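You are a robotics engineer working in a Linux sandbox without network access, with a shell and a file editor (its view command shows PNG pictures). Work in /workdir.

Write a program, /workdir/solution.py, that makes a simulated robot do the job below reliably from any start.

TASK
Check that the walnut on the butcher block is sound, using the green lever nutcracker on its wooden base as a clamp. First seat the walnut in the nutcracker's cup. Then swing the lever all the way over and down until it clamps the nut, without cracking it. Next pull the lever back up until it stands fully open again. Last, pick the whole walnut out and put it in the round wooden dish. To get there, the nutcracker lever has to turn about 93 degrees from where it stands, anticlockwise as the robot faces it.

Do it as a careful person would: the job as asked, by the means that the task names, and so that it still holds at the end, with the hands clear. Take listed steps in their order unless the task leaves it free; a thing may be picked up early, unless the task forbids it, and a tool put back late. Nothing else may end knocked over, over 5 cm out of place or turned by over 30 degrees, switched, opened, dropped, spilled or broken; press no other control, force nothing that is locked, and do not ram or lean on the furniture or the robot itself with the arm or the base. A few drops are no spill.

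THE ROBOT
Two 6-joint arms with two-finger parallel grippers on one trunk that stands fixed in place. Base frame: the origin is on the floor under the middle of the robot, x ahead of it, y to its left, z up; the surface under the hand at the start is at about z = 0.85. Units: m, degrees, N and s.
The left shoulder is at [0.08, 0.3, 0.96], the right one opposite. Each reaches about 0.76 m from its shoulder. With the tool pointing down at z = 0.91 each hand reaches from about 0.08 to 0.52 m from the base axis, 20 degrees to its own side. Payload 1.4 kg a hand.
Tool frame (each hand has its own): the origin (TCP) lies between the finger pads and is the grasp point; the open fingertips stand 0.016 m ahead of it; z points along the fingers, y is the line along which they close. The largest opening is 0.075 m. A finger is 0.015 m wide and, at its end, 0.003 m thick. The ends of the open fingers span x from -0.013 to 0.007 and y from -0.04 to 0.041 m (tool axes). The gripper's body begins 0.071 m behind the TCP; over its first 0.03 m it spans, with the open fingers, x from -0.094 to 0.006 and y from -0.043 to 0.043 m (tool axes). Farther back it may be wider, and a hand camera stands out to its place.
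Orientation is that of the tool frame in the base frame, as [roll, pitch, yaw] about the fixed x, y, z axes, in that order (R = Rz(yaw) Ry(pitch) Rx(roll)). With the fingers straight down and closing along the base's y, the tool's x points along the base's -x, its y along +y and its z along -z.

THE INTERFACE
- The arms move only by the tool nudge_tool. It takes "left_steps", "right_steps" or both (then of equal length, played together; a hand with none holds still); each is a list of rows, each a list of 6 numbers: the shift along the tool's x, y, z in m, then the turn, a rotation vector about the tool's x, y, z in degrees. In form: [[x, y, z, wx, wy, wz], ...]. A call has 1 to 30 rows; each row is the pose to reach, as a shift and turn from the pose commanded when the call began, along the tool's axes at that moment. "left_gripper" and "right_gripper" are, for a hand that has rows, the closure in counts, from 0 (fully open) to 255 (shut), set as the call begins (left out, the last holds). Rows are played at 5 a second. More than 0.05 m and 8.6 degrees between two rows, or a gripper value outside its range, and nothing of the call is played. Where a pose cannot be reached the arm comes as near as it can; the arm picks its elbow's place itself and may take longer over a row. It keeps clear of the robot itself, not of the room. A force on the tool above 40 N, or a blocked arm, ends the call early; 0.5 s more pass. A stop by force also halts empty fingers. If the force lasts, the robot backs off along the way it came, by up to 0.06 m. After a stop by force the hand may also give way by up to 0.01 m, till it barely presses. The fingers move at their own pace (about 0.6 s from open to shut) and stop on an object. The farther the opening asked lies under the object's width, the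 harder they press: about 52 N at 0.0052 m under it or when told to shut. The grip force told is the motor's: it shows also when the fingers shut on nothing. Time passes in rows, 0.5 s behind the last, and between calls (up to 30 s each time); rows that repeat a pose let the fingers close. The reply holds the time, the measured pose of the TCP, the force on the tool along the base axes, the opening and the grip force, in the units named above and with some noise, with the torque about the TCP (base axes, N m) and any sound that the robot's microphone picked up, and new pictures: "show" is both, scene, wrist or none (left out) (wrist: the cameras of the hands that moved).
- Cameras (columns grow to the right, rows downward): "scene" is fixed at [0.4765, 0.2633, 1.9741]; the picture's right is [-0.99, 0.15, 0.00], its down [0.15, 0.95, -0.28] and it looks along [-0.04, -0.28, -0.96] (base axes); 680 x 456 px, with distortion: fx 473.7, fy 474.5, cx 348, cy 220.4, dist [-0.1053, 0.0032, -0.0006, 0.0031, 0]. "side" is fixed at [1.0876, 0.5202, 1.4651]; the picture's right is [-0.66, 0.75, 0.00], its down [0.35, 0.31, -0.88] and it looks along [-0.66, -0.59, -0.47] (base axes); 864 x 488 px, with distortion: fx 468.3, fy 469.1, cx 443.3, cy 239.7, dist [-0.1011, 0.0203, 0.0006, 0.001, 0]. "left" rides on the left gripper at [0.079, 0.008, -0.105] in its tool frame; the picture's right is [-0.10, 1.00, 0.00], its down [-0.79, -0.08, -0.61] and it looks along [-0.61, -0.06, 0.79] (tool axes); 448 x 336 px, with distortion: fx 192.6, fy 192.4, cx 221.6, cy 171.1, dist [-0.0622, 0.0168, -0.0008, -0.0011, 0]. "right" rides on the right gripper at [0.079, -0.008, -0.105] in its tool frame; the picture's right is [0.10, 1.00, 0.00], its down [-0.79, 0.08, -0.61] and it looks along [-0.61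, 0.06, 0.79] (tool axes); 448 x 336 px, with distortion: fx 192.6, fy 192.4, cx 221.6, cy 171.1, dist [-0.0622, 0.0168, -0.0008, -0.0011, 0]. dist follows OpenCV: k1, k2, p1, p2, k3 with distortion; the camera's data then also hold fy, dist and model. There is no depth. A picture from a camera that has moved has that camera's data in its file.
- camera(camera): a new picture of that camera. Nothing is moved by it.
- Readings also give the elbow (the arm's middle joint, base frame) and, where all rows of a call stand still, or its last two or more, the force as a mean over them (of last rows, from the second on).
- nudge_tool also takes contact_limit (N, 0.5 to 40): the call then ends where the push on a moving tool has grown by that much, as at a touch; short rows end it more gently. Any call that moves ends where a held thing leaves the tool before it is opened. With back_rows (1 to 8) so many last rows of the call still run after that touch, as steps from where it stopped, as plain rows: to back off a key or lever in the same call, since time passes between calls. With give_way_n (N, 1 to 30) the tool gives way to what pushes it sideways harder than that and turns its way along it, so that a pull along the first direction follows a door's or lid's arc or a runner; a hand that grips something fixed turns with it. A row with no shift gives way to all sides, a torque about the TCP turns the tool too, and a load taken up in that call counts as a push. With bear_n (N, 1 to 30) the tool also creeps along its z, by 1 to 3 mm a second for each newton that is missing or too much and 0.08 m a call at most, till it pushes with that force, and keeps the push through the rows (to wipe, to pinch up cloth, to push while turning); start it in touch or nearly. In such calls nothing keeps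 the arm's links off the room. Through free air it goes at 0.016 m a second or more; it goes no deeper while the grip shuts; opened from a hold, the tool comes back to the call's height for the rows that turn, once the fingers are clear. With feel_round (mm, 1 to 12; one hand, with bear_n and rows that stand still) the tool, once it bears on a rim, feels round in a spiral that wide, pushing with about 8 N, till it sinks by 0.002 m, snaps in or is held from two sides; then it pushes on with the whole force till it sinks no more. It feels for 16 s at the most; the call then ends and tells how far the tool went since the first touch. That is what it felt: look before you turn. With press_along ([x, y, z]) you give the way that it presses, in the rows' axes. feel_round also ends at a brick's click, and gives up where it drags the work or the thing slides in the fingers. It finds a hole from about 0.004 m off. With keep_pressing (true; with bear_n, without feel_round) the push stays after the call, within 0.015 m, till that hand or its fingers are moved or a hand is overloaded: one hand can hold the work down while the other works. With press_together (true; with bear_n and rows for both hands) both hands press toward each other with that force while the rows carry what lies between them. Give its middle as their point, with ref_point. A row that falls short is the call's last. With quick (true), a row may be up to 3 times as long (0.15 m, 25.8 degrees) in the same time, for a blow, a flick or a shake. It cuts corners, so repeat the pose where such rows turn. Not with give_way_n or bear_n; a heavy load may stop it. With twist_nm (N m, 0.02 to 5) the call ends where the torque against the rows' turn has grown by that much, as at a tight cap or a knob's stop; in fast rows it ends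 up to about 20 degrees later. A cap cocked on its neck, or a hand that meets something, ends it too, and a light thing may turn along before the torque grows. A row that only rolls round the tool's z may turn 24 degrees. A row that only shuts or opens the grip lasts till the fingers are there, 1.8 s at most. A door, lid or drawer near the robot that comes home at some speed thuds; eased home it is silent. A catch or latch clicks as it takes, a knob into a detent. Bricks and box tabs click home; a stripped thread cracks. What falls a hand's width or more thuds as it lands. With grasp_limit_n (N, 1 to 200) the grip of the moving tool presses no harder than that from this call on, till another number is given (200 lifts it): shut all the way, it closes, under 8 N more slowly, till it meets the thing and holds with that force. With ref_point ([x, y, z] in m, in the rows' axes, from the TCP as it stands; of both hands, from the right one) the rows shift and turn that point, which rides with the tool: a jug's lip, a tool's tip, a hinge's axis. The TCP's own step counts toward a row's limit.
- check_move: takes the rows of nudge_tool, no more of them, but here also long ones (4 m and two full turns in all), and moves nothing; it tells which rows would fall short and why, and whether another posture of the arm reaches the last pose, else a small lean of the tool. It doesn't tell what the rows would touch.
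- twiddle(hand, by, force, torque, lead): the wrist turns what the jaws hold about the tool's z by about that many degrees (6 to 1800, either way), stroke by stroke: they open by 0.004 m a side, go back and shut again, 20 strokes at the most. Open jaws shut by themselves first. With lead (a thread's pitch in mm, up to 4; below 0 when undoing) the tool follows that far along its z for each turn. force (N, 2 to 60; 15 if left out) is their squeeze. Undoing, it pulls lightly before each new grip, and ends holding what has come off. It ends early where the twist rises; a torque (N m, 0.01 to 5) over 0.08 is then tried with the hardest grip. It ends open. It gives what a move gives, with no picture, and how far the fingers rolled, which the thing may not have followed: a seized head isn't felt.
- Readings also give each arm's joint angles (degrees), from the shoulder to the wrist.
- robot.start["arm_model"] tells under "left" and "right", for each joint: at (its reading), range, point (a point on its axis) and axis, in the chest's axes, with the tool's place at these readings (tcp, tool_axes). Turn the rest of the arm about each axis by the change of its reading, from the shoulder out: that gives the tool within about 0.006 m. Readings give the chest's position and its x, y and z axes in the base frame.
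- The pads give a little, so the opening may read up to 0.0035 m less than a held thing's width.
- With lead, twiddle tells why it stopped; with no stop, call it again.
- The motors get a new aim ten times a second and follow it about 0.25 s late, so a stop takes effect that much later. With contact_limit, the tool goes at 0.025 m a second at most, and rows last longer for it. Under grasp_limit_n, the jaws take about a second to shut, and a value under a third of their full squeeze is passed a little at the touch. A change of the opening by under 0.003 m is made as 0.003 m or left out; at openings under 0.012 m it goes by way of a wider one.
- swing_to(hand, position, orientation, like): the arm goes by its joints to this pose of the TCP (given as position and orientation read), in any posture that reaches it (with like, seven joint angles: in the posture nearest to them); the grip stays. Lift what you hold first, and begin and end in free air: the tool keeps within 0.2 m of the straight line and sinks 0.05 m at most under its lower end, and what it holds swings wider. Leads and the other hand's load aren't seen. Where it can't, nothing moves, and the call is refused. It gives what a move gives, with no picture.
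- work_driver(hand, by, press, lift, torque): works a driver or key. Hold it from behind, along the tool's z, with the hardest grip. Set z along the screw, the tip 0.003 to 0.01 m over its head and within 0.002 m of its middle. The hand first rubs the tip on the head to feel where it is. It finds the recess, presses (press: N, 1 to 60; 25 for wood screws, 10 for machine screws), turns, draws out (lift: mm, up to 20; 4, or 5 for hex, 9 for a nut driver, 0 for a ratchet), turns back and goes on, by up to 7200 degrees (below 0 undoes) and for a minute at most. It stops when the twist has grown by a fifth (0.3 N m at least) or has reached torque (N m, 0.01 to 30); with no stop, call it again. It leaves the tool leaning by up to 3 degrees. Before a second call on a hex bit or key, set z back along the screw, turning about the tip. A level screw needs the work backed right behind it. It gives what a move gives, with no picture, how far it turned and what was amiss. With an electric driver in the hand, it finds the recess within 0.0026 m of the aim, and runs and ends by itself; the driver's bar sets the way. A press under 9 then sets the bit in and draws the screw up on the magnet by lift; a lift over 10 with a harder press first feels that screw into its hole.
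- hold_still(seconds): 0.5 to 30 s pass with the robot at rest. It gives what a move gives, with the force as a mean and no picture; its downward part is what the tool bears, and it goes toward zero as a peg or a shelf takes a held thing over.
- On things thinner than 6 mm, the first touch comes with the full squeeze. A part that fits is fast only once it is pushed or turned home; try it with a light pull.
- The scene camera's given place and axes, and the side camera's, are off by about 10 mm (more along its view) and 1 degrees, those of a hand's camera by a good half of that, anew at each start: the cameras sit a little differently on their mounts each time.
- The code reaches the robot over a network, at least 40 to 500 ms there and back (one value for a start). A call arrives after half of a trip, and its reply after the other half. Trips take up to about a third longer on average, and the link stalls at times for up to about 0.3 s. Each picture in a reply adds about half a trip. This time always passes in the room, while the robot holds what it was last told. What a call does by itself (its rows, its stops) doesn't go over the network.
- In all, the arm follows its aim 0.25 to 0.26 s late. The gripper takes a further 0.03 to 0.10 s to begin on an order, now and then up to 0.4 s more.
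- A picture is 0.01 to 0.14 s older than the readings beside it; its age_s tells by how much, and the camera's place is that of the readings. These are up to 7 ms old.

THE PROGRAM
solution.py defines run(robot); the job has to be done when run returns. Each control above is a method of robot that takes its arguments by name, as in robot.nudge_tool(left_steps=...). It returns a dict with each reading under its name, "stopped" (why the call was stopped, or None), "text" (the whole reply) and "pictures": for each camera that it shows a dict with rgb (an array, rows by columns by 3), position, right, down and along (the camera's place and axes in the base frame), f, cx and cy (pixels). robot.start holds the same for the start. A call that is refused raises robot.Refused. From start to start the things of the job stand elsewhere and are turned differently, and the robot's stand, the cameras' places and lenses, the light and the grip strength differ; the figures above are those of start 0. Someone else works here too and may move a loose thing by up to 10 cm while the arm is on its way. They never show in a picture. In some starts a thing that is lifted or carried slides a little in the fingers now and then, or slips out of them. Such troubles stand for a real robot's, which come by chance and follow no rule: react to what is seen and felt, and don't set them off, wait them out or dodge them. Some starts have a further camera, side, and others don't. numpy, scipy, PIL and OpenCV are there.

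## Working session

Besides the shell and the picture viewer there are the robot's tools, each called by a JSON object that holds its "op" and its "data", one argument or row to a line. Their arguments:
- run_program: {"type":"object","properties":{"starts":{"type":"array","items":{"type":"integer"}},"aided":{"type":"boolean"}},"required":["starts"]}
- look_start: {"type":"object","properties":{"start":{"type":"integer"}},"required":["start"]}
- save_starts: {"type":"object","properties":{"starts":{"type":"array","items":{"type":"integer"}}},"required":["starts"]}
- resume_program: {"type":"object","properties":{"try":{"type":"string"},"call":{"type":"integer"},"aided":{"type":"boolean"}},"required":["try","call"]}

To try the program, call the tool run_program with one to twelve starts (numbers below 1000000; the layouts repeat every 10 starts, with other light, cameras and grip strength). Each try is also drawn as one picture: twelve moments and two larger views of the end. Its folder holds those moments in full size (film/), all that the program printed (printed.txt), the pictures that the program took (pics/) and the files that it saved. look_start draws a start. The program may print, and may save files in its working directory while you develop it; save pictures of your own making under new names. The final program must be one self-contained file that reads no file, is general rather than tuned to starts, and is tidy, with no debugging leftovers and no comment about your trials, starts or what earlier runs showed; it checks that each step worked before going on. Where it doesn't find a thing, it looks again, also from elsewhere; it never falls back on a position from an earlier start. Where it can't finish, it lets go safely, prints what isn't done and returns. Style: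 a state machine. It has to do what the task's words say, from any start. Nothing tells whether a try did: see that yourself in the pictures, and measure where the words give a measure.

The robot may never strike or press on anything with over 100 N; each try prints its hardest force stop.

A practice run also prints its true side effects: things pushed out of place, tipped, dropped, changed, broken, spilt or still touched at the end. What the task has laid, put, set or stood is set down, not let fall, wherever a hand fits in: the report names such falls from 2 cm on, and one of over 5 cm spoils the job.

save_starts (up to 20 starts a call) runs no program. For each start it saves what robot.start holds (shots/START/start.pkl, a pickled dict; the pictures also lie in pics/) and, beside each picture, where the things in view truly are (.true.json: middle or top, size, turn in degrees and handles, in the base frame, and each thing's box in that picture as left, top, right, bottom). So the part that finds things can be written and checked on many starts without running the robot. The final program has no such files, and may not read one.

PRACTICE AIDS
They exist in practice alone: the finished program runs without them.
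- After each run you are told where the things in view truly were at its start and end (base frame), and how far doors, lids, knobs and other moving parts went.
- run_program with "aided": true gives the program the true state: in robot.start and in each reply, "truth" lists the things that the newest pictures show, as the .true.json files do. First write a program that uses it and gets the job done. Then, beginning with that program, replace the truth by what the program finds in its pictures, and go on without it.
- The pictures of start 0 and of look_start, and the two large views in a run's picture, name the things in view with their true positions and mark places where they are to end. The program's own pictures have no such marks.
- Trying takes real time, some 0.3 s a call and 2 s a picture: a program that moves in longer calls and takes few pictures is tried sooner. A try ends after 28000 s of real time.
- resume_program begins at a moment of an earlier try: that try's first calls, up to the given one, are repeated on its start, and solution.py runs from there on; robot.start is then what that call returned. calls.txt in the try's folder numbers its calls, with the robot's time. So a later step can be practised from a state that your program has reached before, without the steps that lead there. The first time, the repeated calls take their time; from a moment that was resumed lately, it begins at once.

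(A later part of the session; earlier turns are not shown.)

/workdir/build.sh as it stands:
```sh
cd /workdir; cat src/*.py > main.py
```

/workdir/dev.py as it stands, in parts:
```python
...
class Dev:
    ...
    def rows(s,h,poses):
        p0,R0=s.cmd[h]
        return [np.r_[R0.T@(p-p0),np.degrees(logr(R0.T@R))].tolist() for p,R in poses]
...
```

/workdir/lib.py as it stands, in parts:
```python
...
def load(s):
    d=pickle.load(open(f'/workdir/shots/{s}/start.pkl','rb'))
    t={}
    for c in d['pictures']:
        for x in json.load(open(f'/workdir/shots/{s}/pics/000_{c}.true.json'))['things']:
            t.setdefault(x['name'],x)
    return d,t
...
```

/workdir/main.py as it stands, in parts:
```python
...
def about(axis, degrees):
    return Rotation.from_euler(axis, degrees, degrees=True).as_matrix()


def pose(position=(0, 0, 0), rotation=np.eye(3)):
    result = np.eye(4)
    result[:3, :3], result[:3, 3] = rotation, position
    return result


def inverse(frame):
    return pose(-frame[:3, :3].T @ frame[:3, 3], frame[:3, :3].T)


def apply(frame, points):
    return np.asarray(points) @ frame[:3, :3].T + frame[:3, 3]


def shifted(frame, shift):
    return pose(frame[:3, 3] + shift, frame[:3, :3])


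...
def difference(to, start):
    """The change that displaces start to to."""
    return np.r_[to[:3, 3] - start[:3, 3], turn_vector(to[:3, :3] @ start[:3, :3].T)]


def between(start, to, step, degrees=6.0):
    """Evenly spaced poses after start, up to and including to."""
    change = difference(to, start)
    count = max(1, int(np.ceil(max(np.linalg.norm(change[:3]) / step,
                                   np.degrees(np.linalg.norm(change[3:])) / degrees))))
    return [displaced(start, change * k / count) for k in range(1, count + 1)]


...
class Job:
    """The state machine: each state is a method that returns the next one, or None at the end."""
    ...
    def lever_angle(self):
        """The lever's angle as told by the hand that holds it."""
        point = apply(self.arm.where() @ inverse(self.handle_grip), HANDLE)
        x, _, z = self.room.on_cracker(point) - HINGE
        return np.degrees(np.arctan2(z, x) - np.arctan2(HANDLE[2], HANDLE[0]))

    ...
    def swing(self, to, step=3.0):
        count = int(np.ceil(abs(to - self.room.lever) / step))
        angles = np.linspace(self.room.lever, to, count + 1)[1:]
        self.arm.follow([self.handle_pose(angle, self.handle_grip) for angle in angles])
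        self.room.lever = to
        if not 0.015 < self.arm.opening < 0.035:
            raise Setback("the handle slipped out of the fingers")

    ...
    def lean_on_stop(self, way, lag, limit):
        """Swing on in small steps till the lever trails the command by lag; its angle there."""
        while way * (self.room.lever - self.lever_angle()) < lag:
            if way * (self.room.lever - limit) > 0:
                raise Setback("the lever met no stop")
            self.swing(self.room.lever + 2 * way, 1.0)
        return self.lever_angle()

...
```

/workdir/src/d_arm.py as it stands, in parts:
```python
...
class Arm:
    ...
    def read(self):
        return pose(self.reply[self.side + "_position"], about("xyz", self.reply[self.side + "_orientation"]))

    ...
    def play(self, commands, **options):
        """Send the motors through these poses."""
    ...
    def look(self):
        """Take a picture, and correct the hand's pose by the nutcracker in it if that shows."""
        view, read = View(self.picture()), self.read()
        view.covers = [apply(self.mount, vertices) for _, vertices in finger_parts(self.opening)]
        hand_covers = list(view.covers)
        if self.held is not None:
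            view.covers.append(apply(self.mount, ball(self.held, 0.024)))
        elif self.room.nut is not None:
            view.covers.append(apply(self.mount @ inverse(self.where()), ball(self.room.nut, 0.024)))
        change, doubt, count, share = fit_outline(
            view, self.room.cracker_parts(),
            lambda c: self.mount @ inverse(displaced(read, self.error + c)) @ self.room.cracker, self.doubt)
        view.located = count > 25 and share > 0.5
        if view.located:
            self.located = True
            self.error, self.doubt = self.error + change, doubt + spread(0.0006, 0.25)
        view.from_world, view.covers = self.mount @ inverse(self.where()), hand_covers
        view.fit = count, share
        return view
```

```bash
cd /workdir; sed -i 's/CELL, NUT_NEAR, NUT_FAR = .*/CELL, NUT_NEAR, NUT_FAR = 0.004, 0.77, 0.68/' src/c_find.py; cat > t27.py <<'E'
import pickle,glob,sys,numpy as np,main as m
np.set_printoptions(precision=1,suppress=True,linewidth=200)
for f in sorted(glob.glob(f'runs/{sys.argv[1]}/log.pkl')):
    L=pickle.load(open(f,'rb'));T={};rows=[];end=None
    for n,state,name,k,r in L['calls']:
        for x in r.get('truth') or []: T[x['name']]=x
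        if state=='clamp': rows.append((T['nutcracker lever']['now'],dict(T),r))
    if not rows: continue
    o=[]
    for a,T1,r in(rows[0],min(rows,key=lambda x:x[0])):
        c=T1['nutcracker cup'];C=m.pose(c['top'][:2]+[.85],m.about('z',c['yaw']));w=T1['walnut']
        o.append('%s yaw %4.0f tilt %3.0f'%(m.apply(m.inverse(C),w['centre'])*1000,w['yaw']-c['yaw'],w['tilt']))
    print(f.split('/')[1],*o,'min %.1f'%a,'end',T['nutcracker lever']['now'],r['right_force'],r['left_force'] if abs(r['left_force'][2])>3 else '')
E
python3 t27.py '00[5-8]*'; ls runs/008_start30; python3 -c "
from lib import load
d,t=load(0)
for k in t:
    if 'nutcr' in k: print(t[k])"
```

```text
007_start25 [ 1. -8. 37.] yaw -142 tilt  47 [ 2. -8. 37.] yaw -142 tilt  47 min 4.3 end 95.0 [-7.0, -10.3, 6.4] 
007_start26 [-9. -4. 37.] yaw  -43 tilt   6 [-8. -4. 36.] yaw  -44 tilt   1 min 2.5 end 95.0 [-2.6, -4.3, 3.8] 
007_start27 [-8. -3. 37.] yaw -140 tilt   1 [-7.  -2.1 36. ] yaw -140 tilt   1 min 2.4 end 95.0 [-3.4, -3.6, 3.9] 
007_start31 [-7.9 -4.1 37. ] yaw -140 tilt   0 [-7.9 -4.3 36. ] yaw -140 tilt   1 min 2.1 end 95.0 [-4.6, -4.8, 4.7] 
008_start28 [-6. 12. 37.] yaw   14 tilt  48 [-6. 12. 36.] yaw   11 tilt  49 min 3.3 end 95.0 [-1.7, -0.7, 5.8] 
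008_start29 [-2. -1. 37.] yaw   16 tilt   0 [-2. -1. 36.] yaw   16 tilt   1 min 1.9 end 95.0 [-4.4, -7.0, 4.7] 
008_start30 [11. -1. 37.] yaw  -89 tilt  48 [11. -2. 36.] yaw  -90 tilt  49 min 2.5 end 95.0 [-6.5, -6.1, 6.3] 
008_start32 [ 9.  1. 36.] yaw -264 tilt  80 [ 9.  1. 36.] yaw -265 tilt  78 min 1.0 end 95.0 [-6.7, -9.9, 6.1] 
008_start33 [ 3. -5. 37.] yaw -101 tilt  48 [ 2.1 -6.  36. ] yaw -100 tilt  49 min 2.8 end 95.0 [-4.8, -3.8, 6.5] 
008_start34 [ 9. -7. 37.] yaw -116 tilt  48 [ 9. -7. 36.] yaw -116 tilt  49 min 2.5 end 95.0 [-4.8, -5.1, 6.4] 
008_start35 [ 1. -7. 37.] yaw -140 tilt  47 [ 2. -7. 37.] yaw -139 tilt  46 min 4.2 end 95.0 [-6.8, -8.4, 8.0] 
008_start37 [-5. -3. 37.] yaw -142 tilt   0 [-4.9 -3.1 36. ] yaw -141 tilt   1 min 2.1 end 95.0 [-4.1, -3.0, 5.6] 
calls.txt
film
film.png
log.pkl
pics
printed.txt
solution.py
trace.txt
{'name': 'nutcracker cup', 'top': [0.54, -0.03, 0.871], 'size': [0.044, 0.048], 'yaw': 90.0}
{'name': 'nutcracker lever', 'centre': [0.54, -0.093, 1.043], 'handles': [[0.54, -0.116, 1.13]], 'moves': 'turns', 'axis': [1.0, 0.0, 0.0], 'pivot': [0.54, -0.068, 0.905], 'now': 95.0, 'shut_open': [-9.0, 95.0], 'box': [280, 151, 313, 225]}
{'name': 'lever nutcracker', 'centre': [0.54, 0.05, 0.883], 'size': [0.32, 0.1, 0.066], 'yaw': 90.0, 'tilt': 0, 'foot_top_z': [0.85, 0.916], 'box': [285, 208, 345, 345]}
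```

```bash
cd /workdir; sed -i 's/^        view.fit = count, share$/        view.fit = count, share/' src/d_arm.py; sh build.sh; cat > solution.py <<'E'
import sys; sys.path.insert(0,'/workdir')
import wrap, numpy as np
def patch(m,rb):
    def clamp(j):
        a=j.arm
        j.swing(10); j.lean_on_stop(-1,6,-14)
        try:
            for k in range(14):
                a.play(m.between(a.command,m.shifted(a.command,(0,0,-.012)),.004)+[m.shifted(a.command,(0,0,-.012))]*2)
                print(k,'lead',(m.difference(a.command,a.read())[:3]*1000).round(),'F',a.reply[a.side+'_force'],'op',a.opening,'est %.1f'%j.lever_angle(),'true',rb.truth['nutcracker lever']['now'],rb.truth.get('walnut',{}).get('centre'),[l for l in a.reply['text'].split('\n') if 'ound' in l])
        except m.Setback as e: print(e,a.reply['text'][:300])
        return None
    m.Job.clamp=clamp
def run(robot): wrap.run(robot,('scene','nut'),patch)
E
```

```text
(no output)
```

{"op": "run_program", "data": {
  "starts": [25,31],
  "aided": true
}}

```text
start 25: the program ran to its end; ended at 112 s after 61 calls; force stops 0; side effects: nutcracker lever is still touched; picture: runs/009_start25/film.png
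truly, at the start (base frame, m): walnut middle [0.394, 0.204, 0.865], turned -13.0 degrees; nutcracker cup top [0.54, -0.08, 0.871], turned 90.0 degrees; nutcracker lever middle [0.54, -0.143, 1.043], turned to 95.0 degrees (shut -9.0, open 95.0); nut dish middle [0.533, -0.305, 0.866], turned 48.0 degrees; lever nutcracker middle [0.54, 0.0, 0.883], turned 90.0 degrees; butter churn middle [0.82, 0.27, 0.938], turned -90.0 degrees; churn crank middle [0.82, 0.247, 0.971], turned to -0.0 degrees (shut 0.0, open 360.0)
truly, at the end (base frame, m): walnut middle [0.553, -0.081, 0.886], turned -58.0 degrees; nutcracker cup top [0.542, -0.077, 0.871], turned 89.0 degrees; nutcracker lever middle [0.543, 0.023, 0.927], turned to 3.6 degrees (shut -9.0, open 95.0); nut dish middle [0.533, -0.305, 0.866], turned 48.0 degrees; lever nutcracker middle [0.542, 0.003, 0.883], turned 89.0 degrees; churn crank middle [0.82, 0.247, 0.971], turned to -0.0 degrees (shut 0.0, open 360.0); butter churn middle [0.82, 0.27, 0.938], turned -90.0 degrees; pastry brush middle [0.92, 0.052, 0.854], turned -100.0 degrees
truly, parts that move: nutcracker lever turns from -9 (shut) to 95 (open) degrees: 95 at the start, 2.4 to 95 on the way, 3.6 at the end; churn crank turns from 0 (shut) to 360 (open) degrees: -0 at the start, -0 to -0 on the way, -0 at the end; coffee mill crank turns from 0 (shut) to 360 (open) degrees: 0 at the start, 0 to 0 on the way, 0 at the end
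0 lead [ -2.   8. -36.] F [-3.8, -6.9, 5.5] op 0.0213 est 4.2 true 3.7 [0.551, -0.087, 0.886] []
1 lead [ -2.   7. -47.] F [-4.8, -8.4, 8.4] op 0.0216 est 3.8 true 3.4 [0.551, -0.086, 0.886] []
2 lead [ -3.   7. -57.] F [-5.7, -6.8, 10.1] op 0.0221 est 3.5 true 3.2 [0.552, -0.086, 0.886] []
3 lead [ -3.   7. -68.] F [-6.0, -6.6, 10.3] op 0.0227 est 3.2 true 3.1 [0.552, -0.086, 0.886] []
4 lead [ -3.   6. -79.] F [-6.4, -7.5, 12.8] op 0.0235 est 2.8 true 2.9 [0.552, -0.086, 0.886] []
5 lead [ -4.   6. -90.] F [-7.0, -7.7, 13.6] op 0.0249 est 2.4 true 2.8 [0.552, -0.085, 0.886] []
6 lead [  -4.    5. -101.] F [-5.4, -3.2, 14.3] op 0.0258 est 2.2 true 2.7 [0.552, -0.085, 0.886] []
7 lead [  -5.    4. -112.] F [-5.2, -6.2, 16.2] op 0.0266 est 1.8 true 2.6 [0.552, -0.084, 0.886] []
8 lead [  -6.    3. -123.] F [-6.2, -5.4, 17.2] op 0.0277 est 1.5 true 2.5 [0.552, -0.084, 0.886] []
9 lead [  -7.    1. -134.] F [-7.5, -7.4, 18.4] op 0.0291 est 1.2 true 2.4 [0.553, -0.083, 0.886] []
the right arm fell short: stopped in row 6 (right hand): the arm was blocked (hand on something outside); the commanded pose is now the measured one clock: 111.6
left_position: [0.2627, 0.3901, 1.0032]
left_orientation: [179.6, 20.9, -158.7]
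left_force: [0.3, -1.0, 0.3]
left_mean force: [0.23, -0.65, -1.06]
left_ft_torque: [-0.05, -0.02, -0.01]
left_opening: 0.042
left_gripper_force: 0.1
left_joint angles: [-23.8, -20.5, 0.0, 116.0, 63.6, 89.5,

start 31: the program ran to its end; ended at 98 s after 65 calls; force stops 0; side effects: nutcracker lever is still touched; picture: runs/009_start31/film.png
truly, at the start (base frame, m): walnut middle [0.526, 0.168, 0.865], turned -16.0 degrees; nutcracker cup top [0.54, -0.13, 0.871], turned 90.0 degrees; nutcracker lever middle [0.54, -0.193, 1.043], turned to 95.0 degrees (shut -9.0, open 95.0); nut dish middle [0.622, -0.347, 0.866], turned 114.0 degrees; lever nutcracker middle [0.54, -0.05, 0.883], turned 90.0 degrees; tin cup middle [0.797, -0.47, 0.892], turned -180.0 degrees; butter churn middle [0.82, 0.22, 0.938], turned -90.0 degrees; churn crank middle [0.82, 0.197, 0.971], turned to -0.0 degrees (shut 0.0, open 360.0)
truly, at the end (base frame, m): walnut middle [0.558, -0.111, 0.887], turned -45.0 degrees; nutcracker cup top [0.547, -0.118, 0.871], turned 87.0 degrees; nutcracker lever middle [0.552, -0.018, 0.929], turned to 4.5 degrees (shut -9.0, open 95.0); nut dish middle [0.622, -0.347, 0.866], turned 114.0 degrees; lever nutcracker middle [0.551, -0.038, 0.883], turned 87.0 degrees; churn crank middle [0.82, 0.197, 0.971], turned to -0.0 degrees (shut 0.0, open 360.0); butter churn middle [0.82, 0.22, 0.938], turned -90.0 degrees; pastry brush middle [0.92, 0.002, 0.854], turned -100.0 degrees
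truly, parts that move: nutcracker lever turns from -9 (shut) to 95 (open) degrees: 95 at the start, 3.6 to 95 on the way, 4.5 at the end; churn crank turns from 0 (shut) to 360 (open) degrees: -0 at the start, -0 to -0 on the way, -0 at the end; coffee mill crank turns from 0 (shut) to 360 (open) degrees: 0 at the start, 0 to 0 on the way, 0 at the end
0 lead [  1.  12. -34.] F [-4.2, -6.2, 5.9] op 0.0201 est 4.0 true 4.1 [0.553, -0.123, 0.887] []
1 lead [  1.  12. -45.] F [-5.9, -7.7, 8.3] op 0.0198 est 3.6 true 3.9 [0.553, -0.122, 0.887] []
2 lead [  1.  12. -56.] F [-5.3, -7.0, 9.3] op 0.0198 est 3.2 true 3.9 [0.554, -0.122, 0.887] []
3 lead [  1.  12. -67.] F [-5.1, -7.6, 11.4] op 0.0201 est 2.9 true 3.8 [0.554, -0.122, 0.886] []
4 lead [ -1.  11. -77.] F [-6.3, -7.6, 12.4] op 0.0204 est 2.5 true 3.7 [0.554, -0.121, 0.886] []
5 lead [ -1.  10. -87.] F [-7.3, -7.3, 14.0] op 0.0213 est 2.0 true 3.6 [0.555, -0.121, 0.886] []
6 lead [ -2.   9. -98.] F [-9.9, -12.7, 17.9] op 0.0216 est 1.6 true 3.6 [0.555, -0.119, 0.886] []
7 lead [  -3.    6. -110.] F [-10.7, -16.1, 20.9] op 0.0216 est 1.4 true 3.7 [0.556, -0.117, 0.886] []
8 lead [  -4.    4. -121.] F [-12.5, -19.1, 22.9] op 0.0216 est 1.2 true 3.7 [0.557, -0.115, 0.887] []
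the right arm fell short: stopped in row 5 (right hand): the arm was blocked (forearm on something outside); the commanded pose is now the measured one clock: 97.8
left_position: [0.2646, 0.3992, 0.9917]
left_orientation: [175.2, 18.8, -161.7]
left_force: [-0.3, -0.9, -0.7]
left_ft_torque: [-0.03, -0.02, 0.0]
left_opening: 0.0423
left_gripper_force: 0.1
left_joint angles: [-22.5, -17.9, 0.0, 116.8, 62.0, 93.5, -4.0]
left_elbow: [0.0029, 0.2769, 1.2
```

```bash
cd /workdir; cat > t28.py <<'E'
import pickle,glob,sys,numpy as np,main as m
np.set_printoptions(precision=0,suppress=True,linewidth=200)
for f in sorted(glob.glob(f'runs/{sys.argv[1]}/log.pkl')):
    L=pickle.load(open(f,'rb'));T={};out='';want=False
    for n,state,name,k,r in L['calls']:
        before=dict(T)
        for x in r.get('truth') or []: T[x['name']]=x
        h='left' if 'left_gripper' in k else 'right' if 'right_gripper' in k else None
        def loc(T):
            c=T['nutcracker cup'];C=m.pose(c['top'][:2]+[.85],m.about('z',c['yaw']));w=T['walnut']
            return '%s y%4.0f t%3.0f'%(m.apply(m.inverse(C),w['centre'])*1000,(w['yaw']-c['yaw'])%180,w['tilt'])
        if h and state in('pick','place'):
            R=m.about('xyz',r[h+'_orientation']);tilt=np.degrees(np.arccos(-R[2,2]));hd=np.degrees(np.arctan2(R[1,2],R[0,2]))
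            if state=='pick' and k[h+'_gripper']==255: out='pick tilt %2.0f hd %3.0f op %.0f nut t%3.0f>%3.0f'%(tilt,hd,r[h+'_opening']*1000,before['walnut']['tilt'],T['walnut']['tilt'])
            if state=='place': out+=' | place tilt %2.0f hd %3.0f F %3.0f  %s'%(tilt,hd,r[h+'_force'][2],loc(before));want=True
        if want and state=='survey':
            print(f.split('/')[1][-7:],out,'->',loc(T));want=False
            if len(sys.argv)<3: break
E
python3 t28.py '00[7-9]*'
```

```text
start25 pick tilt 21 hd -14 op 29 nut t  0>  0 | place tilt 48 hd -66 F  -1  [-2.  1. 40.] y  23 t 29 -> [ 1. -8. 37.] y  38 t 47
start26 pick tilt 16 hd -21 op 34 nut t  0>  0 | place tilt 41 hd -74 F   1  [-6. -1. 47.] y 137 t 22 -> [-9. -4. 38.] y 137 t  7
start27 pick tilt 17 hd  -4 op 30 nut t  0>  0 | place tilt 45 hd -72 F   2  [-2.  0. 45.] y  34 t 26 -> [-8. -2. 37.] y  40 t  1
start31 pick tilt 17 hd -10 op 28 nut t  0>  1 | place tilt 52 hd -58 F   0  [ 1.  1. 39.] y  32 t 35 -> [-8. -4. 37.] y  40 t  0
start28 pick tilt 28 hd -46 op 29 nut t  0>  0 | place tilt 45 hd -68 F   2  [ 2.  1. 39.] y  20 t 16 -> [-6. 12. 37.] y  14 t 48
start29 pick tilt 20 hd  -5 op 28 nut t  0>  0 | place tilt 45 hd -74 F   1  [ 5.  2. 45.] y  16 t 24 -> [-2. -1. 37.] y  16 t  0
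start30 pick tilt 23 hd   2 op 34 nut t  0>  1 | place tilt 45 hd -73 F   0  [ 4.  2. 46.] y  90 t 23 -> [11. -1. 37.] y  91 t 48
start32 pick tilt 24 hd  -5 op 35 nut t  0>  1 | place tilt 45 hd -73 F   1  [-6.  0. 38.] y  99 t 21 -> [ 9.  1. 36.] y  96 t 80
start33 pick tilt 19 hd  -3 op 33 nut t  0>  1 | place tilt 46 hd -68 F   0  [-4.  0. 45.] y  76 t 26 -> [ 2. -6. 37.] y  79 t 48
start34 pick tilt 18 hd -16 op 32 nut t  0>  0 | place tilt 44 hd -78 F   0  [ 5.  1. 45.] y  62 t 24 -> [ 9. -7. 37.] y  64 t 48
start35 pick tilt 21 hd -17 op 29 nut t  0>  0 | place tilt 49 hd -67 F   1  [-2.  1. 44.] y  23 t 29 -> [ 1. -7. 37.] y  40 t 47
start37 pick tilt 18 hd  -5 op 30 nut t  0>  0 | place tilt 45 hd -71 F  -1  [ 2.  1. 42.] y  35 t 26 -> [-6. -3. 37.] y  38 t  0
start25 pick tilt 21 hd -15 op 29 nut t  0>  0 | place tilt 48 hd -66 F   0  [-6. -1. 44.] y  23 t 29 -> [ -7. -12.  37.] y  36 t 48
start31 pick tilt 16 hd  -8 op 28 nut t  0>  1 | place tilt 52 hd -57 F   2  [ 1.  0. 48.] y  33 t 35 -> [  5. -10.  37.] y  47 t 47
```

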